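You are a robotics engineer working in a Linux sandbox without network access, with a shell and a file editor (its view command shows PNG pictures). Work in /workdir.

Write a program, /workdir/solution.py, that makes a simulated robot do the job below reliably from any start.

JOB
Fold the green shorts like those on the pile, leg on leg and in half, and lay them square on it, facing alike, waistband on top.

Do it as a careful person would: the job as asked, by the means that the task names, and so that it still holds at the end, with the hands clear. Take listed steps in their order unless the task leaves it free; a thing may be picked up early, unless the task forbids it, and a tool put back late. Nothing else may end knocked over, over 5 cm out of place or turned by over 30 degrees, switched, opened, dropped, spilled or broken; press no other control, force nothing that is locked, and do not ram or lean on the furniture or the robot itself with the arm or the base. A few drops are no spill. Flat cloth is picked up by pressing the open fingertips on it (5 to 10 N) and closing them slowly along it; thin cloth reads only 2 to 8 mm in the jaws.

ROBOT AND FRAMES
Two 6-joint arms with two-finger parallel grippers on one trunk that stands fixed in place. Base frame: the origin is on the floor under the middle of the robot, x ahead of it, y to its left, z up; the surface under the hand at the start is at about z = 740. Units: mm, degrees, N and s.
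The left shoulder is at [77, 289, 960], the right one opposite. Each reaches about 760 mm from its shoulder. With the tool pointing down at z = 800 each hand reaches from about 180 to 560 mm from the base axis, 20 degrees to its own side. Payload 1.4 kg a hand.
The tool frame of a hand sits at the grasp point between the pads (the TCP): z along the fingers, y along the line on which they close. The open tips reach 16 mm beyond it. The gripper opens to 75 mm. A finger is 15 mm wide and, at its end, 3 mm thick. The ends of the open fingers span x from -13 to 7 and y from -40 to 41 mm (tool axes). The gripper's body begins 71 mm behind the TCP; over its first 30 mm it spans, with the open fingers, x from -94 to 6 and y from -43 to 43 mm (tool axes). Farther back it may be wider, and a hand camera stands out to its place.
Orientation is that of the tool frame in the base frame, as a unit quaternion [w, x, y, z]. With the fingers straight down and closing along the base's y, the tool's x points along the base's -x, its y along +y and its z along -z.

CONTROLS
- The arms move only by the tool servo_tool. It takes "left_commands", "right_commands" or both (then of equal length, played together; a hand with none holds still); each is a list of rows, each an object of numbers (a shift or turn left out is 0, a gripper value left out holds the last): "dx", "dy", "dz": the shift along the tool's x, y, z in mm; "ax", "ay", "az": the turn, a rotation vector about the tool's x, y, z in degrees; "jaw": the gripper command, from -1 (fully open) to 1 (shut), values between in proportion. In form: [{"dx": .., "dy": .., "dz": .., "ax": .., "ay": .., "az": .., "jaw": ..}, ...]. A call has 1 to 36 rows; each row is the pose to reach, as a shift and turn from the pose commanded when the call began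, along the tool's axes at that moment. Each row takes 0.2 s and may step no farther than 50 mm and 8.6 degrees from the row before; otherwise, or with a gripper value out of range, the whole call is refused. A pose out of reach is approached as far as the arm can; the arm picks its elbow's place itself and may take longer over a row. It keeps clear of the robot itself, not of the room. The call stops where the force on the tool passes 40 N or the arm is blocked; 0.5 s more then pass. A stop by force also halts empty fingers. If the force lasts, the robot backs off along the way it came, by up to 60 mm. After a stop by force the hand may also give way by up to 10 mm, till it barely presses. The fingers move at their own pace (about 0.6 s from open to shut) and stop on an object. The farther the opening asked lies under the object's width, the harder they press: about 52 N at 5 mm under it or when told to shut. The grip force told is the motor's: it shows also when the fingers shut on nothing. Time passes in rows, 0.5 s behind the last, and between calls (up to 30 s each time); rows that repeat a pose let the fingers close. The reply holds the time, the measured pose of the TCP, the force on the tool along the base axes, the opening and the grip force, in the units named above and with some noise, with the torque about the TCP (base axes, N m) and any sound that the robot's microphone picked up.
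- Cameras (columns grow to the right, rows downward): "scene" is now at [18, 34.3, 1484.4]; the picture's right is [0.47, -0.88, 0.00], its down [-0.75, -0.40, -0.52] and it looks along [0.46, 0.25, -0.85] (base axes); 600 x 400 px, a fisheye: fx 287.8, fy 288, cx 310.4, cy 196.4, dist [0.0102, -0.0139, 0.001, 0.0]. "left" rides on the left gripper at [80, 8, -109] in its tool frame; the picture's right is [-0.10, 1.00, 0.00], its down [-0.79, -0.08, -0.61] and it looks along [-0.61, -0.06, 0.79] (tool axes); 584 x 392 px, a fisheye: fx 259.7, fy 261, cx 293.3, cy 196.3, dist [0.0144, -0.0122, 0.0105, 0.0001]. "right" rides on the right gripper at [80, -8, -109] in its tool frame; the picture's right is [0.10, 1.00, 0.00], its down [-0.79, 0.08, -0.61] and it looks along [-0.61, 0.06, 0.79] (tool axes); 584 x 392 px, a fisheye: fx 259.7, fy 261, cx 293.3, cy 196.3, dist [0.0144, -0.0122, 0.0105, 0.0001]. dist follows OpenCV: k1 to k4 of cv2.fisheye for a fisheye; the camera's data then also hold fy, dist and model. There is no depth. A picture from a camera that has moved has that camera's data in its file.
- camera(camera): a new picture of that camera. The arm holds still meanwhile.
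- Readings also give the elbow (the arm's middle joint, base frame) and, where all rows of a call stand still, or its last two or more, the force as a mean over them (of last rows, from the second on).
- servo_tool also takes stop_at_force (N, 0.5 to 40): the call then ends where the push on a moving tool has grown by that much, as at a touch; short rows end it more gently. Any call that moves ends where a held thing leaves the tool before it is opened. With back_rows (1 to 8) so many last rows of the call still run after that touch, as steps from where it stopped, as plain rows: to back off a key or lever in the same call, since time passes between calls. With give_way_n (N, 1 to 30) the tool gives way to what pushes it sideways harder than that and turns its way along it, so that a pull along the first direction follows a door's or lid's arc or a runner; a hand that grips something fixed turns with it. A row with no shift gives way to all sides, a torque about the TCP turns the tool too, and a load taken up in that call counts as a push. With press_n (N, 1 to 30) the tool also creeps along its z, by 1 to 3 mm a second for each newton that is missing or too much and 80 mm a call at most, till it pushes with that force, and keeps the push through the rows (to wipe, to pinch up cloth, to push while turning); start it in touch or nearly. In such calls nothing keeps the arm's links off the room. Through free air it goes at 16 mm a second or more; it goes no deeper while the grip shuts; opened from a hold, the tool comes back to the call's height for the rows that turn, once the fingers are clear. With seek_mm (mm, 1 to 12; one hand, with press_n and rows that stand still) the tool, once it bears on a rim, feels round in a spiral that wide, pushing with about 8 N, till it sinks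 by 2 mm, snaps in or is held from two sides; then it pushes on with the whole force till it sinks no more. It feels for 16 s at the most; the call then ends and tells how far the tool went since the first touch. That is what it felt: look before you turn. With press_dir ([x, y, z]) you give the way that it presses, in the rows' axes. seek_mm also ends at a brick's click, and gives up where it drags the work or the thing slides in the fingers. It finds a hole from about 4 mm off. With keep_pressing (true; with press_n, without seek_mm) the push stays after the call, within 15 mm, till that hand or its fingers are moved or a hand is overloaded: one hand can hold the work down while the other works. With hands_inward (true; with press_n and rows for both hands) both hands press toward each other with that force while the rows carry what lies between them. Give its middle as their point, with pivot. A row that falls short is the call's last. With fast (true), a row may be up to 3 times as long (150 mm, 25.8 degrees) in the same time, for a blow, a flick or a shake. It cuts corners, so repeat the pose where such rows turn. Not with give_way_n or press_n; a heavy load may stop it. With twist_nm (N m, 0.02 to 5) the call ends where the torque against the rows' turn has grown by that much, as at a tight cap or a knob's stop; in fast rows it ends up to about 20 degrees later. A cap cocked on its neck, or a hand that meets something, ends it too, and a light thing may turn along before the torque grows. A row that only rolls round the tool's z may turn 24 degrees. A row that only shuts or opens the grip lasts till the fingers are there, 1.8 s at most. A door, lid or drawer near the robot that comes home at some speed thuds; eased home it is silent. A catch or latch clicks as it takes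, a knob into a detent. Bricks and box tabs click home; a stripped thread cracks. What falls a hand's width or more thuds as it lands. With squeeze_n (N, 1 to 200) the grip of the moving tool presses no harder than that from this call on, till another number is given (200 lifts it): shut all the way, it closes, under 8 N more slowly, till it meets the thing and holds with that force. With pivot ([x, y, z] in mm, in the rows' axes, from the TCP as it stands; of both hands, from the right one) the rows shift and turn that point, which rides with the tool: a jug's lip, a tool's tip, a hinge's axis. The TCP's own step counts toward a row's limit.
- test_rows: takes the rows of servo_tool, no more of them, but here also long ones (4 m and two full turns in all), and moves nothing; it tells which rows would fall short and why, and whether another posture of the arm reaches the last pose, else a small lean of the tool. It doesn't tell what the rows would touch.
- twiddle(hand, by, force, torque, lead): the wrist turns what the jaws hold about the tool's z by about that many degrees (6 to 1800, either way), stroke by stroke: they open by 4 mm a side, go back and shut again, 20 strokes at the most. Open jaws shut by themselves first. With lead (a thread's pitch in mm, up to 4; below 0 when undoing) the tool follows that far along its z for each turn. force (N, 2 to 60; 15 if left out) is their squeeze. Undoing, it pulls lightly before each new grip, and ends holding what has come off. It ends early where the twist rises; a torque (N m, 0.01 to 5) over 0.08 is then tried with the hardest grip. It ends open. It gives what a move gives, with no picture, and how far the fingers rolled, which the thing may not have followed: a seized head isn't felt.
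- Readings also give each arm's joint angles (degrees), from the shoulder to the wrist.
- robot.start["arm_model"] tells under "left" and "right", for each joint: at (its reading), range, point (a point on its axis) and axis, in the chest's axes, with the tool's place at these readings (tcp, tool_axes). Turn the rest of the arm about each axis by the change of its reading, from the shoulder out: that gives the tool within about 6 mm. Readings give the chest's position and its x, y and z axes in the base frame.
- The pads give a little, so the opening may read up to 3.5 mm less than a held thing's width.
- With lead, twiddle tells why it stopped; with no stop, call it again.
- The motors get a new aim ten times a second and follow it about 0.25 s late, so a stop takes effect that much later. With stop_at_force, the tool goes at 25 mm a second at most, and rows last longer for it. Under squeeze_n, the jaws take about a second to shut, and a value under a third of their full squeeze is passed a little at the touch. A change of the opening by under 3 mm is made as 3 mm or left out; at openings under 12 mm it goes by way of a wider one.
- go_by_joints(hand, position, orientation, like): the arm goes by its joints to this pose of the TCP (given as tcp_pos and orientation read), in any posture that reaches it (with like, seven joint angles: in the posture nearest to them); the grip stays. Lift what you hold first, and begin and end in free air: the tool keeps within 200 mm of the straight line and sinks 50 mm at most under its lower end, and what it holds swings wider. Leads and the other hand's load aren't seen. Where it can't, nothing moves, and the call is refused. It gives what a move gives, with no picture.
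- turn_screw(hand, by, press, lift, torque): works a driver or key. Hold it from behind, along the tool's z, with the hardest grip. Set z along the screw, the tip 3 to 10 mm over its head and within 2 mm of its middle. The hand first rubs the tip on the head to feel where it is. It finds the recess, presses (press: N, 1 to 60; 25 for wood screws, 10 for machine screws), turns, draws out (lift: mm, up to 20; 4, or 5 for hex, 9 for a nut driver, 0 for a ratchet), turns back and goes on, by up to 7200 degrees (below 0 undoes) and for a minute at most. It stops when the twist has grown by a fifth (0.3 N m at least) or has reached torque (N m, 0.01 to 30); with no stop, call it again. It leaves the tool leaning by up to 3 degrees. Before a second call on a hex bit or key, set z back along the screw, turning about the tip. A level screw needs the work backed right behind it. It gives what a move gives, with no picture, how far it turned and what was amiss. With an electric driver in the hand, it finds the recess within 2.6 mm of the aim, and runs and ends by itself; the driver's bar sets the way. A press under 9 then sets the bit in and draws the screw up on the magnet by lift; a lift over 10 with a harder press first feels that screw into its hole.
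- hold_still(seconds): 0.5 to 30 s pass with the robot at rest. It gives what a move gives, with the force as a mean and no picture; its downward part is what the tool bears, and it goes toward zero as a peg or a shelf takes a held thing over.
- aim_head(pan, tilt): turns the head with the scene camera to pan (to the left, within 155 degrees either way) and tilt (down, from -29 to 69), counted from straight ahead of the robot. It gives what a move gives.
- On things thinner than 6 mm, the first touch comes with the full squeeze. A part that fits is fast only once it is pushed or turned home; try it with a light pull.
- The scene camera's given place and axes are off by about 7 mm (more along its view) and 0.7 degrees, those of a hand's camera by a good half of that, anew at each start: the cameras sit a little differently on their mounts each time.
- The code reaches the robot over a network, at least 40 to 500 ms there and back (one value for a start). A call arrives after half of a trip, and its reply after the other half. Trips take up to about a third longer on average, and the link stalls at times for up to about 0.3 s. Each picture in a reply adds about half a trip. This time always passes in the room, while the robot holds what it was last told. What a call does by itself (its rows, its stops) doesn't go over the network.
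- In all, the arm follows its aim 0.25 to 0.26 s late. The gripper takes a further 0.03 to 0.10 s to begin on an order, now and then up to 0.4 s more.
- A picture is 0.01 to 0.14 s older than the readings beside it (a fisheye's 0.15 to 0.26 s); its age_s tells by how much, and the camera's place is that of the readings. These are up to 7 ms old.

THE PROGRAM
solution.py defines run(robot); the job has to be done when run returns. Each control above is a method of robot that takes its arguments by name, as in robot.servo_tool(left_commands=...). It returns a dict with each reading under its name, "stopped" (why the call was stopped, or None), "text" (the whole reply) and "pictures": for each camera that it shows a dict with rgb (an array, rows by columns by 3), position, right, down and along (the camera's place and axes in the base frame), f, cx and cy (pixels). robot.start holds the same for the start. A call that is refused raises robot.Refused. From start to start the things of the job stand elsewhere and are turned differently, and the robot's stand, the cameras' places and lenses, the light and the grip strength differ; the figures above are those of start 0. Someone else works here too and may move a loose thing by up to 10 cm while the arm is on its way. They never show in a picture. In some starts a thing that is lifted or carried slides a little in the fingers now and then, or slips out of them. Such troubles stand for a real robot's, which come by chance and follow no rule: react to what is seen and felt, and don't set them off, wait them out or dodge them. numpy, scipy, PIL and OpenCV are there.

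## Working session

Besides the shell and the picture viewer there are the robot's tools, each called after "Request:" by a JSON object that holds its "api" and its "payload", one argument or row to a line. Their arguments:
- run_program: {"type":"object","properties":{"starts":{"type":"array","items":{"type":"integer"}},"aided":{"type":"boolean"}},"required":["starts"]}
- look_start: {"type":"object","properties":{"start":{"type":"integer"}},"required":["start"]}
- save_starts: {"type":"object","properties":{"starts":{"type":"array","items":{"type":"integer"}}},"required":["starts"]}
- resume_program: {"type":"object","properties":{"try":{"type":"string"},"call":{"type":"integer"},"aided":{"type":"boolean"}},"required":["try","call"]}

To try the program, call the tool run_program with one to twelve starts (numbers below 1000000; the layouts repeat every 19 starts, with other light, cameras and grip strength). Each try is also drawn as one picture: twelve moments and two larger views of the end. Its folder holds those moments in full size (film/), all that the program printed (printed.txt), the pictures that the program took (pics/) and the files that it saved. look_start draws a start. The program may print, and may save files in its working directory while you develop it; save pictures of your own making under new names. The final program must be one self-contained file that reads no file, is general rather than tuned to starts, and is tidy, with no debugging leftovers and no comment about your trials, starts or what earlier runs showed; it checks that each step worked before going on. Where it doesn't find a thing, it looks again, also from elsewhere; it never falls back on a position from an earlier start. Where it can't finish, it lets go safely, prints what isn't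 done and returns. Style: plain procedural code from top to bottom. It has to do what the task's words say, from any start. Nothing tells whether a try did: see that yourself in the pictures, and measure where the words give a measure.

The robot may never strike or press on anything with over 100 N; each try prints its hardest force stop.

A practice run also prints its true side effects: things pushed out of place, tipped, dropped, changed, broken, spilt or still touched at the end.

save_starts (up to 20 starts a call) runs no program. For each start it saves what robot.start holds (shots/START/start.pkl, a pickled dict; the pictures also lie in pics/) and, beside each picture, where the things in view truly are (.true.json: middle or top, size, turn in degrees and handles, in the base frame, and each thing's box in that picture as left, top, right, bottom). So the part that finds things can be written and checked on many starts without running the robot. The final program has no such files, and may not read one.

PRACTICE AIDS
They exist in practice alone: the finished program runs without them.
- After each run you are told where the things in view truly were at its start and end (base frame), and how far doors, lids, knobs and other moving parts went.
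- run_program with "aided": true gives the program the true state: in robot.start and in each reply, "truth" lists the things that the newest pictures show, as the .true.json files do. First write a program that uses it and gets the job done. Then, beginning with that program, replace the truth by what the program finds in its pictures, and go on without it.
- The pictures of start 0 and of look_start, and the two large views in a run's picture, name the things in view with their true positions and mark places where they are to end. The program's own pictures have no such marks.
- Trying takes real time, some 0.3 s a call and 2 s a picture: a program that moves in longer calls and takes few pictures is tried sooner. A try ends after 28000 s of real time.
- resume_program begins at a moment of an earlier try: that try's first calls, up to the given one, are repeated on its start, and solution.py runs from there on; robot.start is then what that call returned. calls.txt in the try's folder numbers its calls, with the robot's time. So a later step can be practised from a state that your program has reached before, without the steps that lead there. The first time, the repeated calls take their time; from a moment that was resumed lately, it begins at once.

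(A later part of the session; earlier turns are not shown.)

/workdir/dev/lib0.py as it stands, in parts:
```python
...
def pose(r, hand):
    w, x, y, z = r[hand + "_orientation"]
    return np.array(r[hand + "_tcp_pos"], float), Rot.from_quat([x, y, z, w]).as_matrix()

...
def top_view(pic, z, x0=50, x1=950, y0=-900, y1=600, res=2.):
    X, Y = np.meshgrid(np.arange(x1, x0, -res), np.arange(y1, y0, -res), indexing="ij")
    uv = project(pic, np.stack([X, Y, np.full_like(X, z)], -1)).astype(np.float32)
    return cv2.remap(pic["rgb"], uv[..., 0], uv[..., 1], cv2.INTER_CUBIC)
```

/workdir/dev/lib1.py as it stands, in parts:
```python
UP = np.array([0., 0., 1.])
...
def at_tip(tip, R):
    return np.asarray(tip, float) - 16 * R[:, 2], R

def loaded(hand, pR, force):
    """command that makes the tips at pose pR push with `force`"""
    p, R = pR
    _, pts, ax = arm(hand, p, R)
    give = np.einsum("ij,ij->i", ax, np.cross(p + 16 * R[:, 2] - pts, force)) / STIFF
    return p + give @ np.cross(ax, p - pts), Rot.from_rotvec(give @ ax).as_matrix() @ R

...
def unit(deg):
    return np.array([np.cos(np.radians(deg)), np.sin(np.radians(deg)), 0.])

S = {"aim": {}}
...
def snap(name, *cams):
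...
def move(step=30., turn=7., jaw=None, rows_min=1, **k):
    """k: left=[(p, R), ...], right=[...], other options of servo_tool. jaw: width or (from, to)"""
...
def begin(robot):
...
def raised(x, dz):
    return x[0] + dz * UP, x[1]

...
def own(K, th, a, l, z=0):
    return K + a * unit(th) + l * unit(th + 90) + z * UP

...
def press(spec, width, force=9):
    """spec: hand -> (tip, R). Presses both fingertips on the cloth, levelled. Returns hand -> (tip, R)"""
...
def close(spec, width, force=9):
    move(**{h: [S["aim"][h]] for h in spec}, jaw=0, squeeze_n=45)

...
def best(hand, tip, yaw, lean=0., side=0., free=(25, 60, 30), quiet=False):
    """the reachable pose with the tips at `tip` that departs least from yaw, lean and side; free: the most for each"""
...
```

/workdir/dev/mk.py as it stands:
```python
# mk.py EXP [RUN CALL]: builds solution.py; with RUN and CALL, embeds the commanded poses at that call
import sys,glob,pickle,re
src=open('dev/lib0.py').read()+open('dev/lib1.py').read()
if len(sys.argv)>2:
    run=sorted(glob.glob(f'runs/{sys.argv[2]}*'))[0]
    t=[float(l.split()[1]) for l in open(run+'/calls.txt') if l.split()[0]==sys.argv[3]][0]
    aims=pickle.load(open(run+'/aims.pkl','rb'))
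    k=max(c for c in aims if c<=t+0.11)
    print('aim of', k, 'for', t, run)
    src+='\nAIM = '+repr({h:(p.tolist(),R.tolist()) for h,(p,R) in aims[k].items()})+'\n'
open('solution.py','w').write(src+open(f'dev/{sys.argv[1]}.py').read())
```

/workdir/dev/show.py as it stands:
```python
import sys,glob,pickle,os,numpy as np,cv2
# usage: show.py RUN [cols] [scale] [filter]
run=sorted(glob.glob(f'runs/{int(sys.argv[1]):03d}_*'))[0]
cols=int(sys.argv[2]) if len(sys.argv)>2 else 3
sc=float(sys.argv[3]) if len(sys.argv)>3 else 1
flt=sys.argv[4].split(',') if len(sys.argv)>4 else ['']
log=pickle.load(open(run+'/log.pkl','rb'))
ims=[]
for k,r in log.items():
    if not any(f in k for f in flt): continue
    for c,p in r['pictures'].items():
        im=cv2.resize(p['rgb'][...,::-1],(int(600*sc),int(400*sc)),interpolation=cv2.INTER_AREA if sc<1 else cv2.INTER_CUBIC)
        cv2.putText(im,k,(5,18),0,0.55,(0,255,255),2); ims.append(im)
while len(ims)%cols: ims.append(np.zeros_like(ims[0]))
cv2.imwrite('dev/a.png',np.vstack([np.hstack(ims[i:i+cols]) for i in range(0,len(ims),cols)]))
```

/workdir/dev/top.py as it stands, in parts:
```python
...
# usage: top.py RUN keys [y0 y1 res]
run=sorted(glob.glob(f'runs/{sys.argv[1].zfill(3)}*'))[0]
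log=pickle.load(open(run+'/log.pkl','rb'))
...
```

Request:
{"api": "resume_program", "payload": {
  "try": "013_start0",
  "call": 5,
  "aided": true
}}

```text
start 0: the program ran to its end; ended at 42 s after 23 calls; force stops 0; side effects: porch shorts is still touched; picture: runs/028_start0/film.png
truly, at the start (base frame, mm): green shorts middle [463.0, 15.0, 743.0], its own corners (two of the hem, then the upper outer ends) [[242.0, 344.0, 746.0], [209.0, -289.0, 746.0], [694.0, -196.0, 747.0], [714.0, 197.0, 751.0]], the middle of its top edge [705.0, 2.0, 742.0], 100% lying open; folded beige shorts middle [399.0, -588.0, 764.0], turned -78.0 degrees; folded blue shorts middle [394.0, -583.0, 748.0], turned -81.0 degrees
truly, at the end (base frame, mm): green shorts middle [450.0, -14.0, 902.0], its own corners (two of the hem, then the upper outer ends) [[289.0, 63.0, 742.0], [303.0, -67.0, 742.0], [629.0, -7.0, 839.0], [626.0, 41.0, 839.0]], the middle of its top edge [642.0, 17.0, 1028.0], 14% lying open
 
  !! gap [np.float64(299.0), np.float64(266.0), np.float64(235.0), np.float64(206.0), np.float64(178.0), np.float64(154.0), np.float64(131.0)]
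move left tip=[639.7  17.3 769.4] lean=41 F=[-7.0, 3.5, -0.2] w=49.7 g=0.0 t=28.5  err [-0.4 -4.3 -2.7] [22s]
  !! gap [np.float64(124.0), np.float64(118.0), np.float64(112.0), np.float64(106.0), np.float64(100.0), np.float64(95.0), np.float64(91.0), np.float64(88.0)]
move left tip=[640.1  15.6 751.6] lean=39 F=[-3.7, 1.5, 10.2] w=49.4 g=0.0 t=30.8  err [ 43.7 -24.9  79.3] [28s]
  TEXT clock: 30.8
left_tcp_pos: [629.9, 15.9, 764.0]
left_orientation: [0.337, 0.002, 0.941, -0.01]
left_force: [-3.7, 1.5, 10.2]
left_moment: [-0.24, 0.05, -0.06]
left_width: 49.4
left_grip_force: 0.0
left_joint angles: [29.4, 78.1, 0.0, 33.4, 32.4, 107.1, 23.5]
left_elbow: [303.0, 163.1, 1014.0]
left hand out of reach, approached as far as the arm can: row 7 (row 7: the arm would meet the other arm; s
   Mx 0.22 F [-3.7, 1.5, 10.2] ytilt -1.0 z 751.6
  !! gap [np.float64(92.0)]
move left tip=[641.8  16.9 751.9] lean=40 F=[-0.1, 0.5, 12.3] w=49.4 g=0.0 t=31.8  err [ 46.7 -25.2  80.6] [12s]
   Mx 0.21 F [-0.1, 0.5, 12.3] ytilt -1.9 z 751.9
  !! gap [np.float64(96.0)]
move left tip=[641.9  17.7 751.4] lean=40 F=[0.3, -0.9, 13.0] w=49.4 g=0.0 t=32.8  err [ 47.6 -25.3  81. ] [12s]
   Mx 0.06 F [0.3, -0.9, 13.0] ytilt -3.7 z 751.4
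  TRUTH w0 {'centre': [454, 35, 743], 'top_z': 764, 'own_corners': [[228, 336, 746], [208, -247, 744], [674, -173, 745], [693, 215, 751]], 'neck': [697, 22, 742]}
  !! gap [np.float64(96.0)]
move left tip=[642.6  14.6 751.5] lean=41 F=[-0.1, -0.2, 11.7] w=3.9 g=52.2 t=35.4  err [ 48.2 -28.2  81. ] [30s]
  TRUTH w1 {'centre': [459, 33, 743], 'top_z': 772, 'own_corners': [[235, 336, 746], [208, -246, 744], [688, -159, 745], [707, 190, 750]], 'neck': [691, 21, 769]}
  !! gap [np.float64(102.0), np.float64(111.0), np.float64(122.0)]
move left tip=[643.4  14.9 756.5] lean=42 F=[-3.5, 1.8, 3.0] w=3.9 g=52.3 t=37.2  err [ 3.1 -6.8 14.2] [23s]
   best left [ 600    0 1020] -> [  6.  42. -25.] 
   best right [ 410  -20 1060] -> [ 6. 12. 30.] 
move left tip=[ 591.8    4.2 1025.9] lean=50 F=[-0.8, 0.2, -0.6] w=3.9 g=52.5 t=40.8  err [-8.4  4.6  5.5] [37s]
move right tip=[ 408.8  -21.2 1054. ] lean=33 F=[3.0, 0.5, -1.8] w=3.9 g=51.9 t=40.8  err [-1.3 -1.2 -6. ] [37s]
  TRUTH hang {'centre': [450, -12, 903], 'top_z': 1061, 'own_corners': [[288, 62, 742], [304, -67, 742], [628, -2, 839], [626, 45, 840]], 'neck': [642, 17, 1028]}
```

```bash
cd /workdir && python3 dev/show.py 28 4 0.8
```

```text
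(no output)
```

View /workdir/dev/a.png

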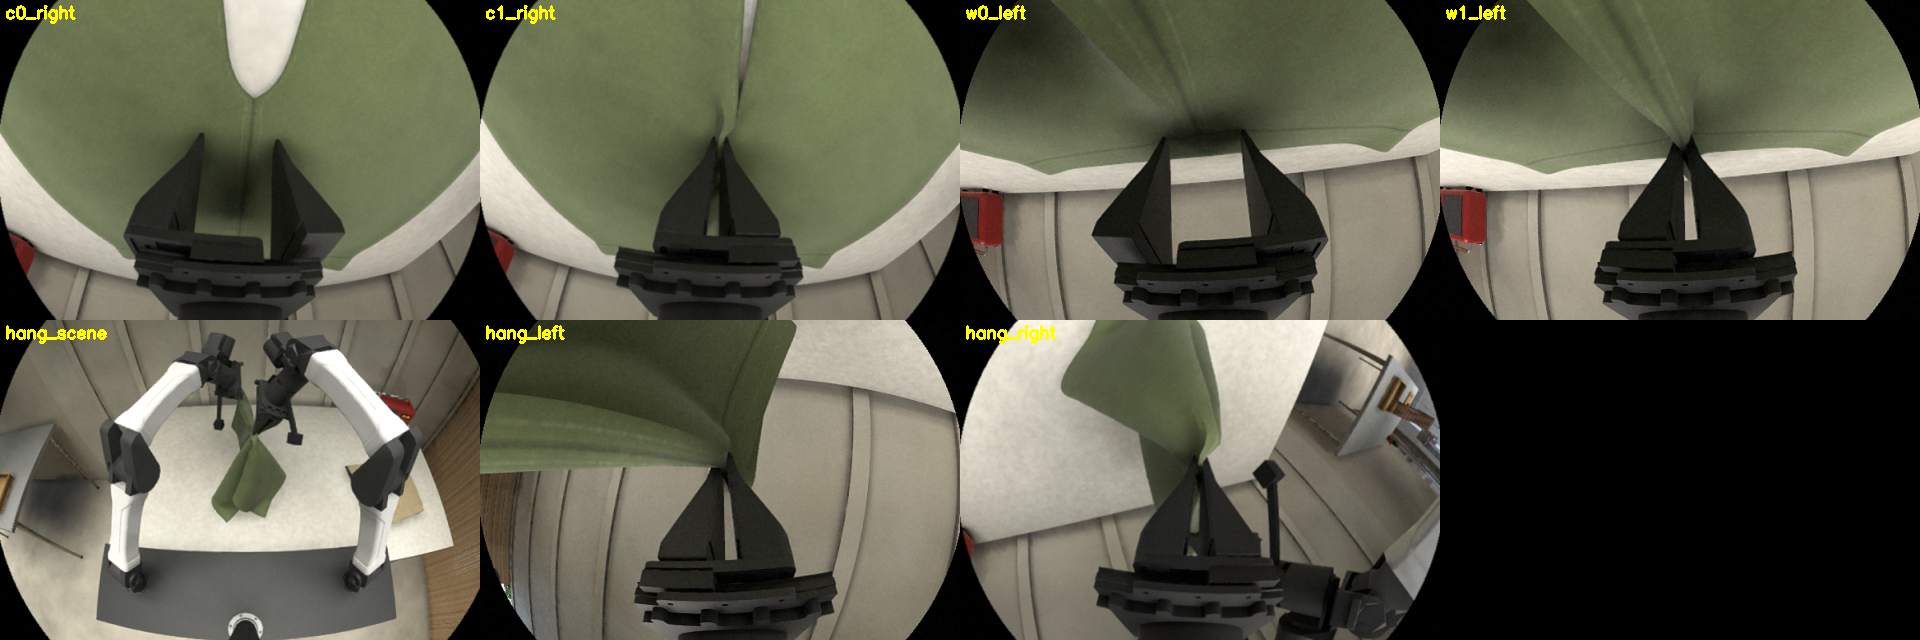

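```bash
cd /workdir && cat > dev/e20.py <<'E'

def run(robot):
    begin(robot)
    th = 5
    K = np.array([658, 303, 740.]) - 278 * unit(th)
    L = best("left", own(K, th, 45, -50, 3), th - 90)
    R0 = best("right", own(K, th, -135, -195, 3), 20, free=(40, 45, 20))
    R1 = best("right", own(K, th, -125, -250, 3), 20, free=(40, 45, 20))
    move(left=[raised(L, 60)], right=[best("right", (320, -150, 880), 10)], step=48, jaw=70)
    move(right=[raised(R0, 40)], step=48, jaw=0)
    move(left=[loaded("left", L, -9 * UP)], right=[loaded("right", R0, -5 * UP)], step=20)
    snap("a", "scene", "left")
    move(right=[loaded("right", R1, -5 * UP)], step=15)
    snap("b", "scene", "left")
    move(left=[L, raised(L, 60), best("left", (300, 450, 900), -30)], right=[R1, raised(R1, 60), best("right", (280, -400, 900), -20)], step=40)
    snap("d", "scene")
E
python3 dev/mk.py e20 024 42
```

```text
aim of 74.9 for 75.2 runs/024_start0
```

Request:
{"api": "resume_program", "payload": {
  "try": "024_start0",
  "call": 42,
  "aided": true
}}

```text
start 0: the program ran to its end; ended at 91 s after 10 calls; force stops 0; side effects: none; picture: runs/029_start0/film.png
truly, at the start (base frame, mm): green shorts middle [463.0, 15.0, 743.0], its own corners (two of the hem, then the upper outer ends) [[242.0, 344.0, 746.0], [209.0, -289.0, 746.0], [694.0, -196.0, 747.0], [714.0, 197.0, 751.0]], the middle of its top edge [705.0, 2.0, 742.0], 100% lying open; folded beige shorts middle [399.0, -588.0, 764.0], turned -78.0 degrees; folded blue shorts middle [394.0, -583.0, 748.0], turned -81.0 degrees
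truly, at the end (base frame, mm): green shorts middle [436.0, 151.0, 747.0], its own corners (two of the hem, then the upper outer ends) [[221.0, -38.0, 742.0], [225.0, -51.0, 765.0], [672.0, 109.0, 753.0], [667.0, 131.0, 742.0]], the middle of its top edge [658.0, 304.0, 751.0], 50% lying open; folded beige shorts middle [399.0, -588.0, 764.0], turned -78.0 degrees; folded blue shorts middle [394.0, -583.0, 748.0], turned -81.0 degrees
   best right [264.  73. 743.] -> [22. -5.  0.] 
move left tip=[426.3 229.3 797.1] lean=2 F=[-1.7, -0.6, 0.1] w=69.7 g=0.2 t=79.7  err [-3.9 -3.2 -5.9] [4s]
move right tip=[ 319.5 -151.4  873.6] lean=2 F=[-1.6, -1.2, 0.6] w=70.2 g=0.1 t=79.7  err [-0.7 -1.8 -6.4] [4s]
  !! gap [np.float64(302.0), np.float64(265.0), np.float64(228.0), np.float64(191.0), np.float64(159.0), np.float64(132.0)]
move right tip=[265.5  74.9 783.5] lean=3 F=[-0.7, 0.1, 0.6] w=0.0 g=38.7 t=81.7  err [1.4 1.7 0.6] [2s]
  !! gap [np.float64(132.0), np.float64(131.0), np.float64(131.0), np.float64(130.0), np.float64(130.0)]
move left tip=[427.  224.9 742.6] lean=1 F=[-4.9, 1.4, 14.0] w=69.4 g=0.0 t=83.5  err [10.7 -5.3 19.1] [9s]
move right tip=[266.7  76.  746.3] lean=3 F=[-0.6, -1.7, 6.4] w=0.0 g=38.6 t=83.5  err [ 1.6  6.4 17.5] [9s]
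  TRUTH a {'centre': [432, 160, 747], 'top_z': 772, 'own_corners': [[197, -6, 742], [199, -16, 766], [672, 107, 752], [667, 130, 742]], 'neck': [658, 303, 751]}
move right tip=[281.9  46.  746.9] lean=6 F=[1.1, 5.2, 6.9] w=0.0 g=38.1 t=86.0  err [ 4.3 30.2 15. ] [21s]
  TRUTH b {'centre': [436, 151, 747], 'top_z': 770, 'own_corners': [[220, -39, 742], [224, -51, 765], [672, 109, 753], [667, 131, 742]], 'neck': [658, 304, 750]}
move left tip=[299.4 449.3 880. ] lean=1 F=[0.4, 0.9, -0.1] w=69.7 g=0.0 t=90.5  err [ -0.4  -0.4 -20. ] [18s]
move right tip=[ 282.9 -396.6  889.4] lean=1 F=[-0.6, 0.9, -0.6] w=0.0 g=38.0 t=90.5  err [  2.5   3.4 -10.6] [18s]
  TRUTH d {'centre': [436, 151, 747], 'top_z': 772, 'own_corners': [[221, -38, 742], [225, -51, 765], [672, 109, 753], [667, 131, 742]], 'neck': [658, 304, 751]}
```

```bash
cd /workdir && python3 - <<'E'
import pickle
exec(open('dev/lib0.py').read())
ims=[]
for run in ('024','029'):
    l=pickle.load(open(f'runs/{run}_start0/log.pkl','rb'))
    ims.append(top_view(l['d_scene']['pictures']['scene'],750,120,760,-100,400,1.)[...,::-1].copy())
ims.append(np.vstack([cv2.resize(l[k]['pictures']['left']['rgb'][...,::-1],(480,320)) for k in ('a_left','b_left')]))
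im=np.hstack(ims).astype(float)
cv2.imwrite('dev/b.png',np.clip((im-20)*1.4,0,255).astype(np.uint8))
E
```

```text
(no output)
```

View /workdir/dev/b.png

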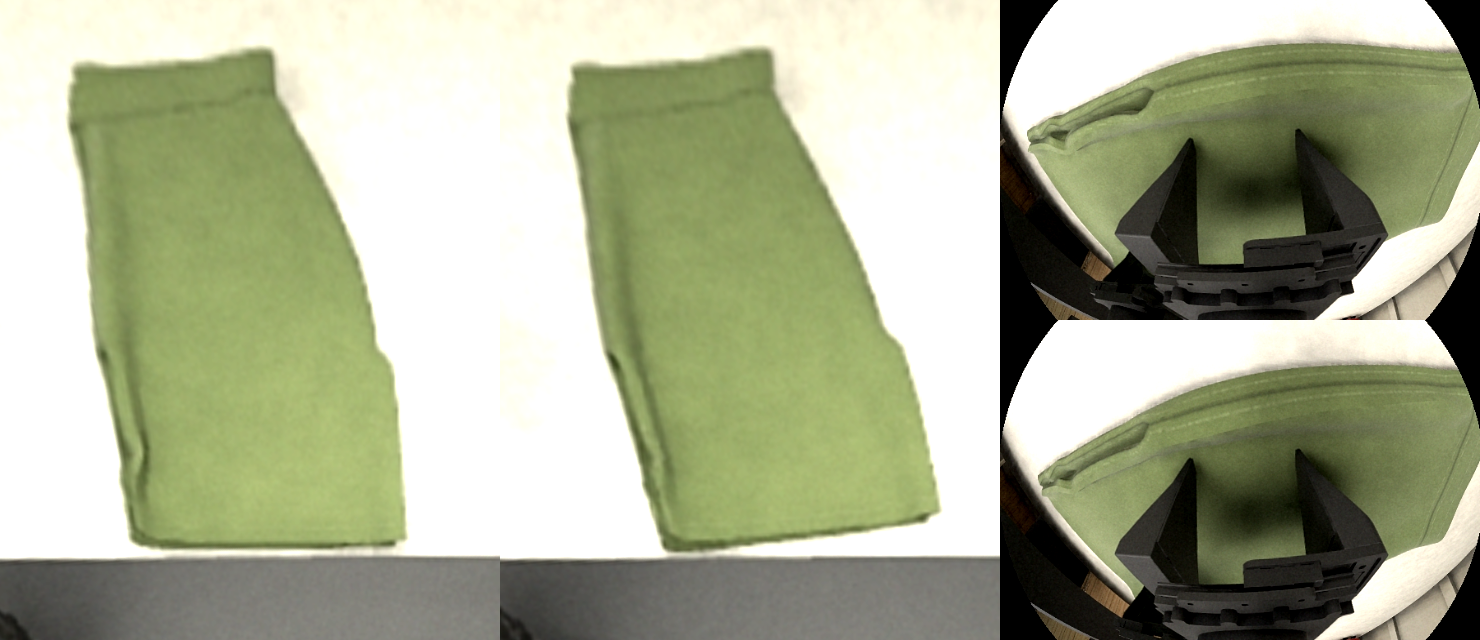

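```bash
cd /workdir && cat > dev/hv.py <<'E'
import sys,glob,pickle
exec(open('dev/lib0.py').read())
# usage: hv.py RUN keys z [half res]: top views of hand pictures round the fingertips, 50 mm grid, truth corners in red
run=sorted(glob.glob(f'runs/{sys.argv[1].zfill(3)}*'))[0]
log=pickle.load(open(run+'/log.pkl','rb'))
z=float(sys.argv[3]); half,res=map(float,sys.argv[4:6]) if len(sys.argv)>4 else (300,1.)
ims=[]
for k in sys.argv[2].split(','):
    h=k.split('_')[-1]; r=log[k]; p,R=pose(r['reading'],h); t=p+16*R[:,2]
    x1,y1=t[0]+half,t[1]+half
    im=top_view(r['pictures'][h],z,t[0]-half,x1,t[1]-half,y1,res)[...,::-1].copy()
    im=np.clip((im-15.)*1.3,0,255).astype(np.uint8)
    px=lambda q:(int((y1-q[1])/res),int((x1-q[0])/res))
    for x in np.arange(-1000,1000,50):
        for y in np.arange(-1000,1000,50): cv2.circle(im,px((x,y)),1,(255,0,0),-1)
    cv2.drawMarker(im,px(t),(0,255,255),0,14,1)
    for th in r.get('truth',[]):
        for q in th.get('own_corners',[])+([th['neck']] if 'neck' in th else []): cv2.circle(im,px(q),4,(0,0,255),1)
    cv2.putText(im,f'{k} {t.round()}',(5,18),0,0.55,(0,0,255),2); ims.append(im[:int(2*half/res),:int(2*half/res)])
n=max(1,min(len(ims),1900//ims[0].shape[1]))
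while len(ims)%n: ims.append(0*ims[0])
cv2.imwrite('dev/b.png',np.vstack([np.hstack(ims[i:i+n]) for i in range(0,len(ims),n)]))
E
python3 dev/hv.py 26 x0_left,x0_right 748 330 0.8
```

```text
(no output)
```

View /workdir/dev/b.png

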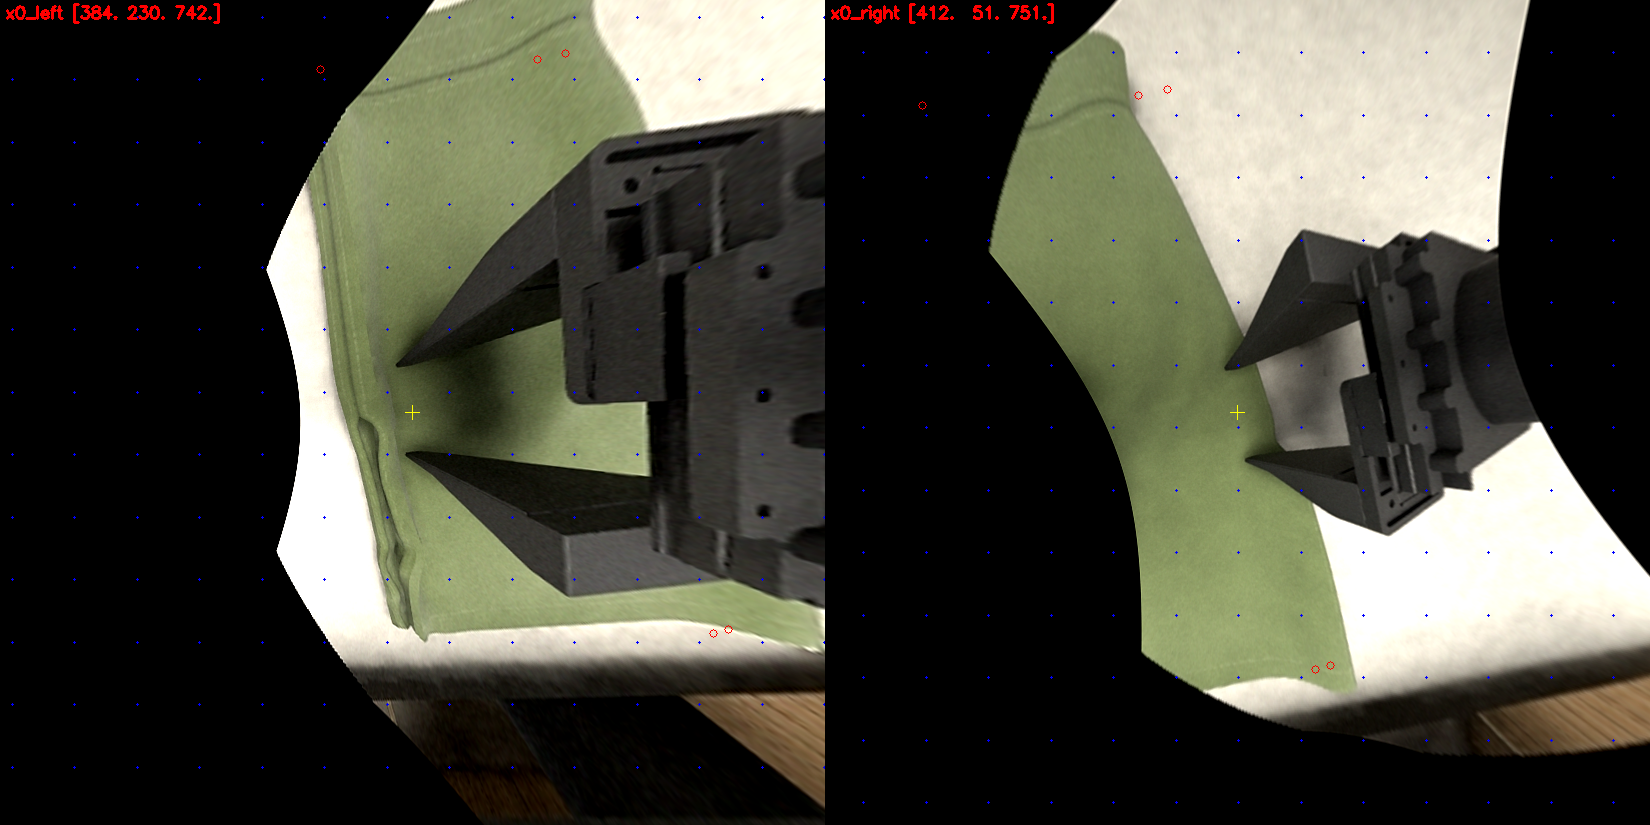

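```bash
cd /workdir && cat >> dev/lib1.py <<'E'

def cross(*ks, ll=20, lr=-20, apart=215, **kw):
    """ks: (left tip, theta, side)"""
    L = [best("left", np.array(t, float), th - 90, ll, sd) for t, th, sd in ks]
    R = [best("right", np.array(t, float) + apart * unit(th - 90), th - 90, lr, sd) for t, th, sd in ks]
    move(left=L, right=R, **kw)

def pinch3(x, width, name=None, force=9):
    """x: hand -> pose at the cloth"""
    move(**{h: [raised(x[h], 30)] for h in x}, step=45, jaw=width)
    spec = press({h: (p + 16 * R[:, 2], R) for h, (p, R) in x.items()}, width, force)
    if name: snap(name + "0", *spec)
    close(spec, width)
    if name: snap(name + "1", *spec)
    move(**{h: [at_tip(*spec[h])] for h in spec})
    return spec
E
cat > dev/e21.py <<'E'

def run(robot):
    begin(robot)
    th = 4
    L = best("left", (386, 250, 745), th - 90, 18, free=(12, 50, 0))
    R = best("right", (394, 36, 743), th - 90, -18, free=(12, 50, 0))
    move(left=[raised(L, 80)], right=[best("right", (400, -200, 900), th - 70)], step=48, jaw=70)
    move(right=[raised(R, 80)], step=48)
    pinch3({"left": L, "right": R}, 70, "x")
    cross(((386, 248, 830), 4, 0), ((390, 240, 930), 5, 0), ((420, 220, 1040), 8, 15), ((570, 150, 1045), 18, 35), apart=218, step=35)
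    snap("hang", "scene", "left", "right")
    cross(((560, 147, 1015), 18, 35), ((490, 125, 945), 18, 35), ((400, 95, 910), 18, 30), ((325, 70, 830), 18, 20), ((250, 47, 768), 18, 10), apart=218, step=25)
    snap("laid", "scene", "left", "right")
    move(left=[S["aim"]["left"]], jaw=36)
    p, R = S["aim"]["left"]
    move(left=[(p + 22 * unit(198), R), (p + 22 * unit(198) + 80 * UP + 20 * unit(90), R), best("left", (300, 400, 900), -30)], step=35)
    snap("d", "scene", "right")
E
python3 dev/mk.py e21 029 52
```

```text
aim of 90.5 for 90.8 runs/029_start0
```

Request:
{"api": "resume_program", "payload": {
  "try": "029_start0",
  "call": 52,
  "aided": true
}}

```text
start 0: the program ran to its end; ended at 127 s after 26 calls; force stops 0; side effects: porch shorts is still touched; picture: runs/030_start0/film.png
truly, at the start (base frame, mm): green shorts middle [463.0, 15.0, 743.0], its own corners (two of the hem, then the upper outer ends) [[242.0, 344.0, 746.0], [209.0, -289.0, 746.0], [694.0, -196.0, 747.0], [714.0, 197.0, 751.0]], the middle of its top edge [705.0, 2.0, 742.0], 100% lying open; folded beige shorts middle [399.0, -588.0, 764.0], turned -78.0 degrees; folded blue shorts middle [394.0, -583.0, 748.0], turned -81.0 degrees
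truly, at the end (base frame, mm): green shorts middle [384.0, -14.0, 751.0], its own corners (two of the hem, then the upper outer ends) [[487.0, -141.0, 752.0], [423.0, -135.0, 741.0], [562.0, -24.0, 762.0], [549.0, -11.0, 744.0]], the middle of its top edge [500.0, 161.0, 754.0], 31% lying open; folded blue shorts middle [394.0, -583.0, 748.0], turned -81.0 degrees; folded beige shorts middle [399.0, -588.0, 764.0], turned -78.0 degrees
  -5.  13.6] [8s]
move right tip=[393.9  35.1 750.4] lean=17 F=[-3.1, -3.7, 14.5] w=69.4 g=0.0 t=103.0  err [16.3 24.9 45. ] [8s]
   Mx -0.27 F [-4.5, 0.6, 16.8] ytilt 2.1 z 743.7
   Mx -0.08 F [-3.1, -3.7, 14.5] ytilt 0.3 z 750.4
  TRUTH x0 {'centre': [436, 152, 746], 'top_z': 767, 'own_corners': [[223, -38, 742], [228, -50, 766], [673, 110, 753], [667, 132, 742]], 'neck': [657, 305, 751]}
move left tip=[400.2 247.  744.9] lean=20 F=[-1.0, -0.6, 14.4] w=6.5 g=44.6 t=106.7  err [33.1 -7.  14.7] [31s]
move right tip=[396.5  41.3 751.3] lean=19 F=[-1.1, -2.0, 13.5] w=6.0 g=45.3 t=106.7  err [18.9 30.7 45.7] [31s]
  TRUTH x1 {'centre': [441, 154, 747], 'top_z': 779, 'own_corners': [[247, -25, 742], [254, -38, 767], [663, 108, 754], [658, 130, 742]], 'neck': [645, 304, 752]}
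move left tip=[401.  246.3 746.7] lean=20 F=[0.0, 0.2, 8.8] w=6.2 g=44.2 t=108.7  err [14.2 -3.5  1.6] [20s]
move right tip=[398.1  42.9 754.8] lean=20 F=[1.0, -0.1, 4.1] w=6.0 g=45.0 t=108.7  err [ 4.   6.2 11.6] [20s]
   best right [401.  31. 830.] -> [-81. -28.  -2.] 
   best right [409.  23. 930.] -> [-82. -22.  -5.] 
   best right [ 450.    4. 1040.] -> [-80. -20.  10.] 
   best right [ 637.  -57. 1045.] -> [-72. -25.  40.] 
move left tip=[ 559.   148.8 1030.3] lean=38 F=[-1.4, 0.6, -1.6] w=6.0 g=42.0 t=113.1  err [-10.6  -0.7 -14.4] [63s]
move right tip=[ 625.4  -57.7 1034.9] lean=45 F=[-6.2, -0.4, -3.7] w=5.7 g=43.8 t=113.1  err [-11.6  -0.4  -9.8] [63s]
  TRUTH hang {'centre': [597, 57, 924], 'top_z': 1053, 'own_corners': [[597, -83, 855], [575, -94, 868], [659, 10, 773], [607, 13, 768]], 'neck': [586, 186, 769]}
   best left [250.  47. 768.] -> [-72.  15.   8.] 
   best right [ 627.  -60. 1015.] -> [-72. -22.  35.] 
move left tip=[260.7  42.9 768.5] lean=20 F=[1.4, -0.1, 0.7] w=5.7 g=41.8 t=119.8  err [10.1 -3.7  0.3] [79s]
move right tip=[ 323.  -156.   767.3] lean=24 F=[-0.6, 0.8, 2.0] w=5.7 g=43.1 t=119.8  err [ 5.1  3.9 -0.9] [79s]
  TRUTH laid {'centre': [385, -13, 751], 'top_z': 792, 'own_corners': [[487, -140, 752], [423, -135, 741], [561, -23, 763], [549, -10, 744]], 'neck': [499, 161, 755]}
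move left tip=[259.2  42.  768.3] lean=19 F=[-0.5, 0.0, 0.1] w=35.9 g=0.0 t=122.3  err [ 8.7 -4.6  0.1] [19s]
move left tip=[300.8 396.8 885.9] lean=2 F=[-3.1, -0.8, -1.0] w=35.9 g=0.2 t=125.9  err [  0.5  -2.8 -14.1] [49s]
  TRUTH d {'centre': [384, -14, 751], 'top_z': 788, 'own_corners': [[487, -141, 752], [423, -135, 741], [562, -24, 762], [549, -11, 744]], 'neck': [500, 161, 754]}
```

```bash
cd /workdir && python3 dev/show.py 30 4 0.8
```

```text
(no output)
```

View /workdir/dev/a.png

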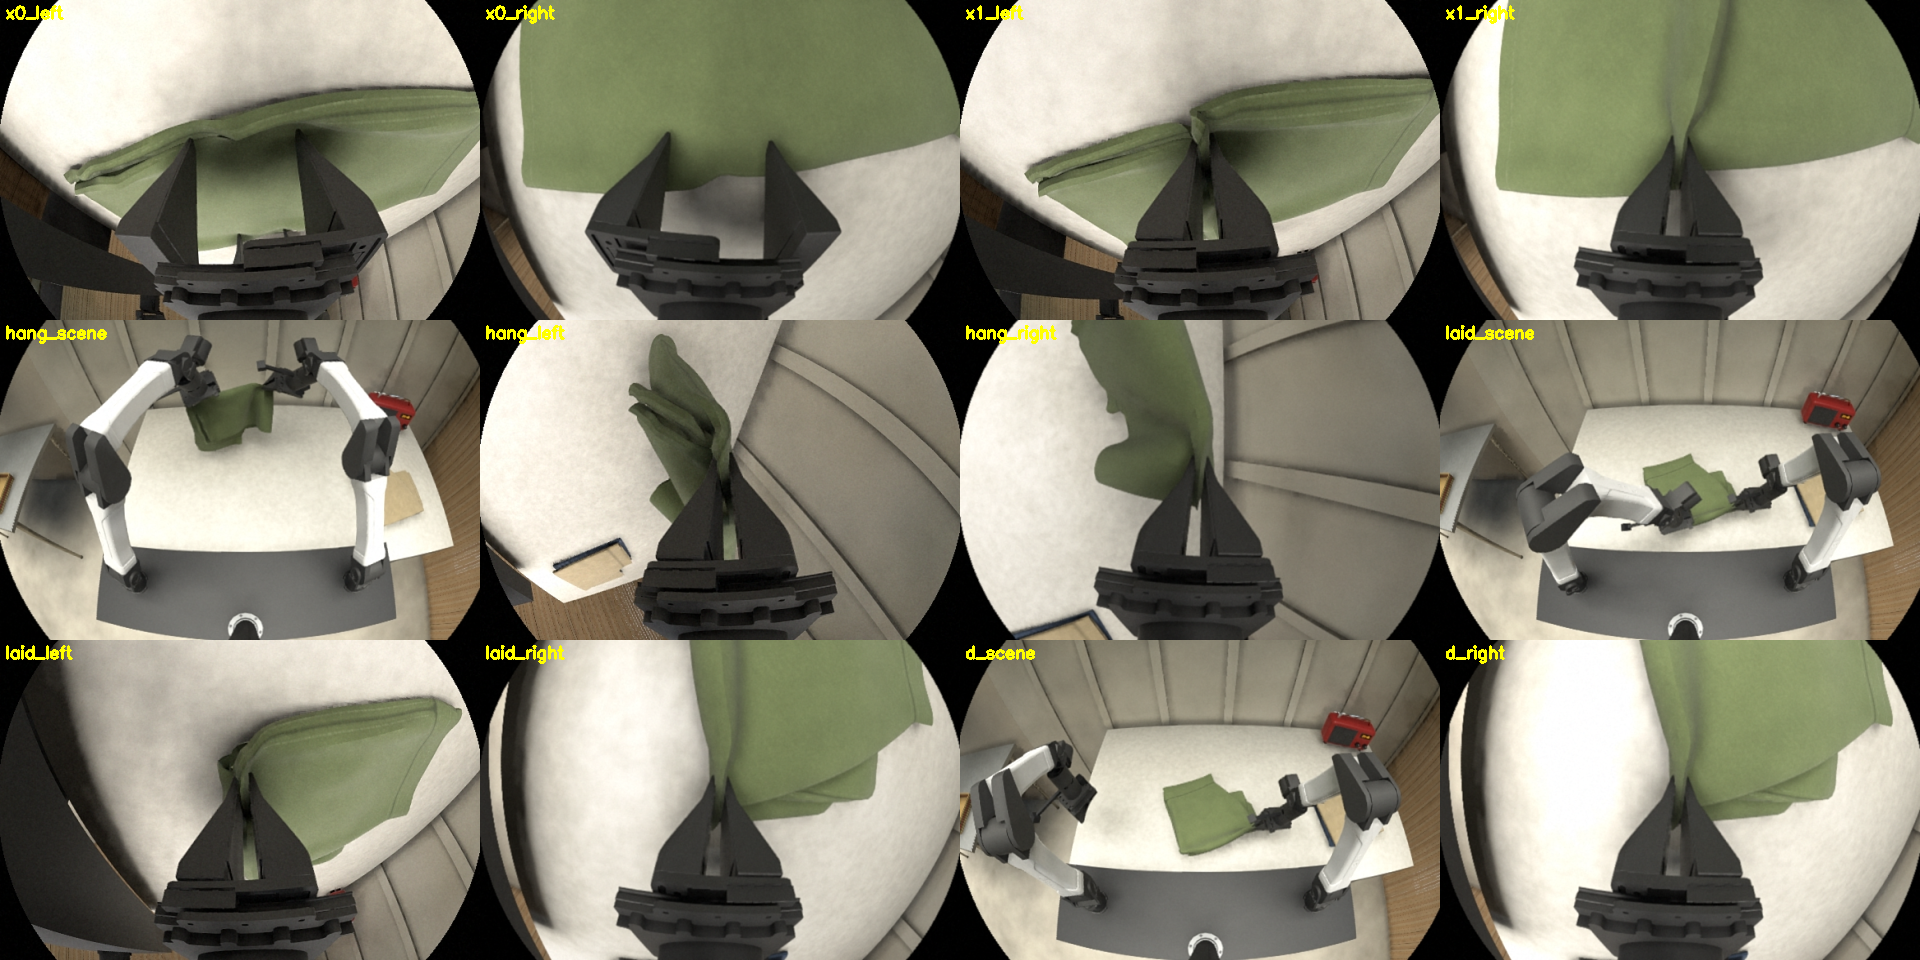

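```bash
cd /workdir && sed -n 53,80p runs/030_start0/calls.txt | tr '\n' ';'; cat > dev/e22.py <<'E'

def run(robot):
    begin(robot)
    for name, ll, lr, apart, sd in (("a", 20, 0, 218, 35), ("b", 5, 15, 218, 35), ("c", 5, 15, 235, 35), ("d", 5, 0, 235, 10)):
        cross(((530, 140, 1045), 18, sd), ll=ll, lr=lr, apart=apart)
        snap(name, "scene", "left", "right")
E
```

```text
53 93.7 s servo_tool;54 95.9 s servo_tool;55 97.1 s servo_tool;56 98.9 s servo_tool;57 99.9 s servo_tool;58 101.0 s servo_tool;59 102.0 s servo_tool;60 103.0 s servo_tool;61 103.3 s camera;62 103.8 s camera;63 106.7 s servo_tool;64 107.0 s camera;65 107.4 s camera;66 108.7 s servo_tool;67 113.1 s servo_tool;68 113.4 s camera;69 113.8 s camera;70 114.4 s camera;71 119.8 s servo_tool;72 120.1 s camera;73 120.5 s camera;74 121.0 s camera;75 122.3 s servo_tool;76 125.9 s servo_tool;77 126.2 s camera;78 126.7 s camera;
```

```bash
cd /workdir && python3 dev/mk.py e22 030 67
```

```text
aim of 113.1 for 113.1 runs/030_start0
```

Request:
{"api": "resume_program", "payload": {
  "try": "030_start0",
  "call": 67,
  "aided": true
}}

```text
start 0: the program ran to its end; ended at 125 s after 16 calls; force stops 0; side effects: porch shorts is still touched; picture: runs/031_start0/film.png
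truly, at the start (base frame, mm): green shorts middle [463.0, 15.0, 743.0], its own corners (two of the hem, then the upper outer ends) [[242.0, 344.0, 746.0], [209.0, -289.0, 746.0], [694.0, -196.0, 747.0], [714.0, 197.0, 751.0]], the middle of its top edge [705.0, 2.0, 742.0], 100% lying open; folded beige shorts middle [399.0, -588.0, 764.0], turned -78.0 degrees; folded blue shorts middle [394.0, -583.0, 748.0], turned -81.0 degrees
truly, at the end (base frame, mm): green shorts middle [564.0, 40.0, 932.0], its own corners (two of the hem, then the upper outer ends) [[559.0, -96.0, 861.0], [556.0, -118.0, 872.0], [628.0, -8.0, 781.0], [578.0, -3.0, 775.0]], the middle of its top edge [563.0, 169.0, 778.0], 9% lying open
   best right [ 597.  -67. 1045.] -> [-72.   0.  38.] 
move left tip=[ 526.4  138.  1024.2] lean=37 F=[2.6, -2.8, -0.5] w=6.0 g=41.4 t=114.9  err [ -3.   -1.6 -20.4] [21s]
move right tip=[ 592.9  -64.2 1027.2] lean=36 F=[5.3, 1.9, 1.9] w=5.7 g=43.6 t=114.9  err [ -4.    2.8 -17.5] [21s]
  TRUTH a {'centre': [563, 48, 914], 'top_z': 1042, 'own_corners': [[573, -108, 845], [551, -132, 863], [614, 1, 762], [564, 6, 758]], 'neck': [554, 179, 763]}
   best right [ 597.  -67. 1045.] -> [-72.  15.  38.] 
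move left tip=[ 526.8  135.8 1032.6] lean=34 F=[-3.4, 2.9, -4.0] w=6.0 g=41.7 t=117.7  err [ -3.   -3.5 -12.3] [16s]
move right tip=[ 590.9  -65.  1034.9] lean=39 F=[-1.8, 0.0, -2.0] w=5.7 g=42.6 t=117.7  err [-6.2  1.9 -9.9] [16s]
  TRUTH b {'centre': [560, 46, 925], 'top_z': 1054, 'own_corners': [[570, -109, 856], [552, -143, 882], [608, -4, 774], [554, 3, 770]], 'neck': [538, 175, 772]}
   best right [ 603.  -83. 1045.] -> [-72.  15.  38.] 
move left tip=[ 526.9  135.6 1032.8] lean=34 F=[-1.5, 0.9, -2.9] w=6.0 g=42.0 t=120.0  err [ -2.9  -3.7 -12.1] [14s]
move right tip=[ 594.4  -74.8 1028.7] lean=38 F=[1.2, 2.0, -0.3] w=5.7 g=43.2 t=120.0  err [ -7.8   8.3 -16. ] [14s]
  TRUTH c {'centre': [562, 45, 923], 'top_z': 1049, 'own_corners': [[577, -105, 844], [563, -144, 871], [614, -1, 771], [560, 6, 767]], 'neck': [542, 178, 773]}
   best left [ 530.  140. 1045.] -> [-72.  25.  15.] 
   best right [ 603.  -83. 1045.] -> [-77. -15.  32.] 
move left tip=[ 529.6  134.5 1038.2] lean=30 F=[-3.7, 0.1, -3.9] w=5.7 g=42.2 t=123.3  err [-0.5 -5.1 -7. ] [29s]
move right tip=[ 594.5  -77.3 1043. ] lean=36 F=[-3.8, 0.6, -1.6] w=5.7 g=43.2 t=123.3  err [-8.   5.9 -2. ] [29s]
  TRUTH d {'centre': [564, 40, 932], 'top_z': 1061, 'own_corners': [[558, -96, 861], [556, -118, 873], [627, -9, 781], [578, -3, 775]], 'neck': [563, 168, 778]}
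```

```bash
cd /workdir && python3 dev/show.py 31 3 0.85
```

```text
(no output)
```

View /workdir/dev/a.png

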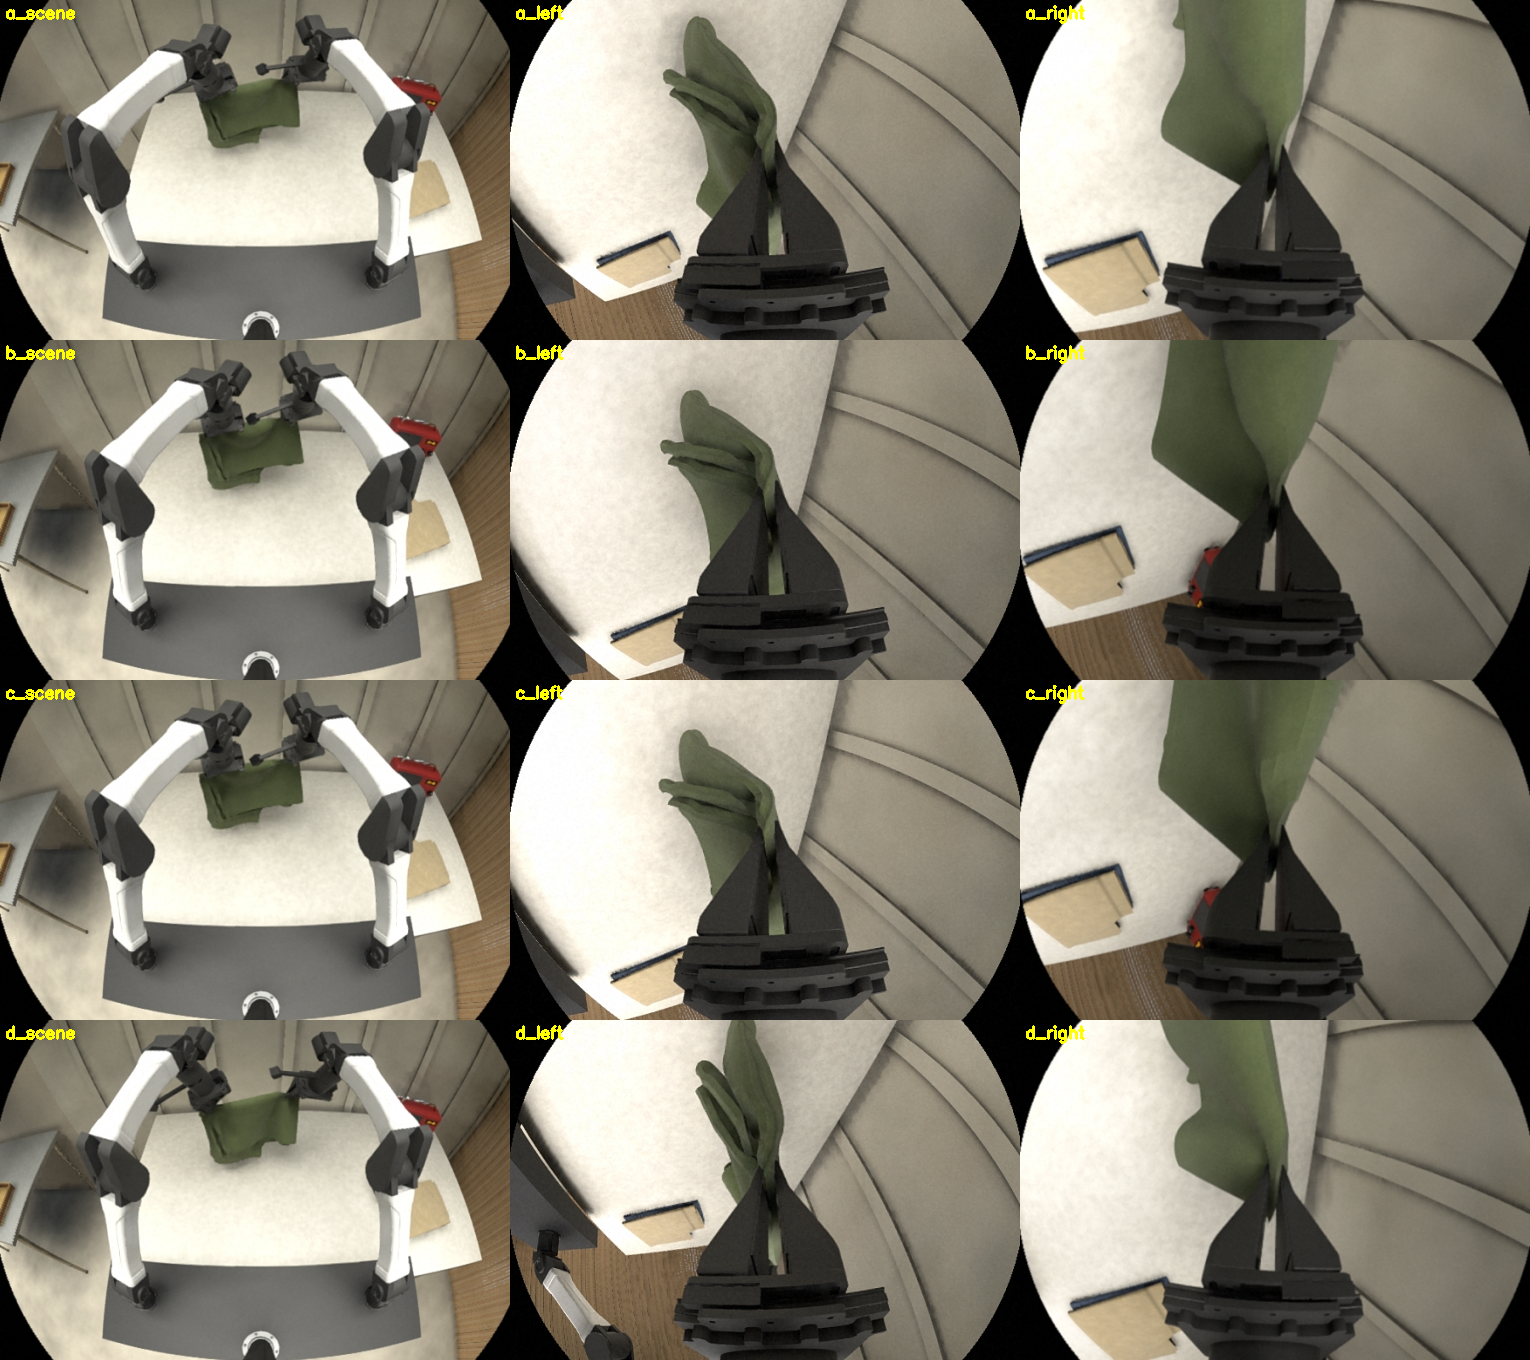

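```bash
cd /workdir && cat > dev/e23.py <<'E'

def run(robot):
    begin(robot)
    cross(((570, 150, 1045), 18, 35), ll=12, lr=10, apart=225)
    cross(((560, 147, 1015), 18, 35), ((495, 126, 945), 18, 35), ((375, 87, 888), 18, 30), ll=12, lr=10, apart=225, step=25)
    snap("k", "scene", "left", "right")
    cross(((315, 67, 830), 18, 20), ((250, 47, 768), 18, 10), ll=18, lr=-3, apart=225, step=25)
    snap("laid", "scene", "left", "right")
    move(left=[S["aim"]["left"]], jaw=36)
    p, R = S["aim"]["left"]
    move(left=[(p + 22 * unit(198), R), (p + 22 * unit(198) + 80 * UP + 20 * unit(90), R), best("left", (300, 400, 900), -30)], step=35)
    snap("d", "scene", "right")
E
python3 dev/mk.py e23 030 67
```

```text
aim of 113.1 for 113.1 runs/030_start0
```

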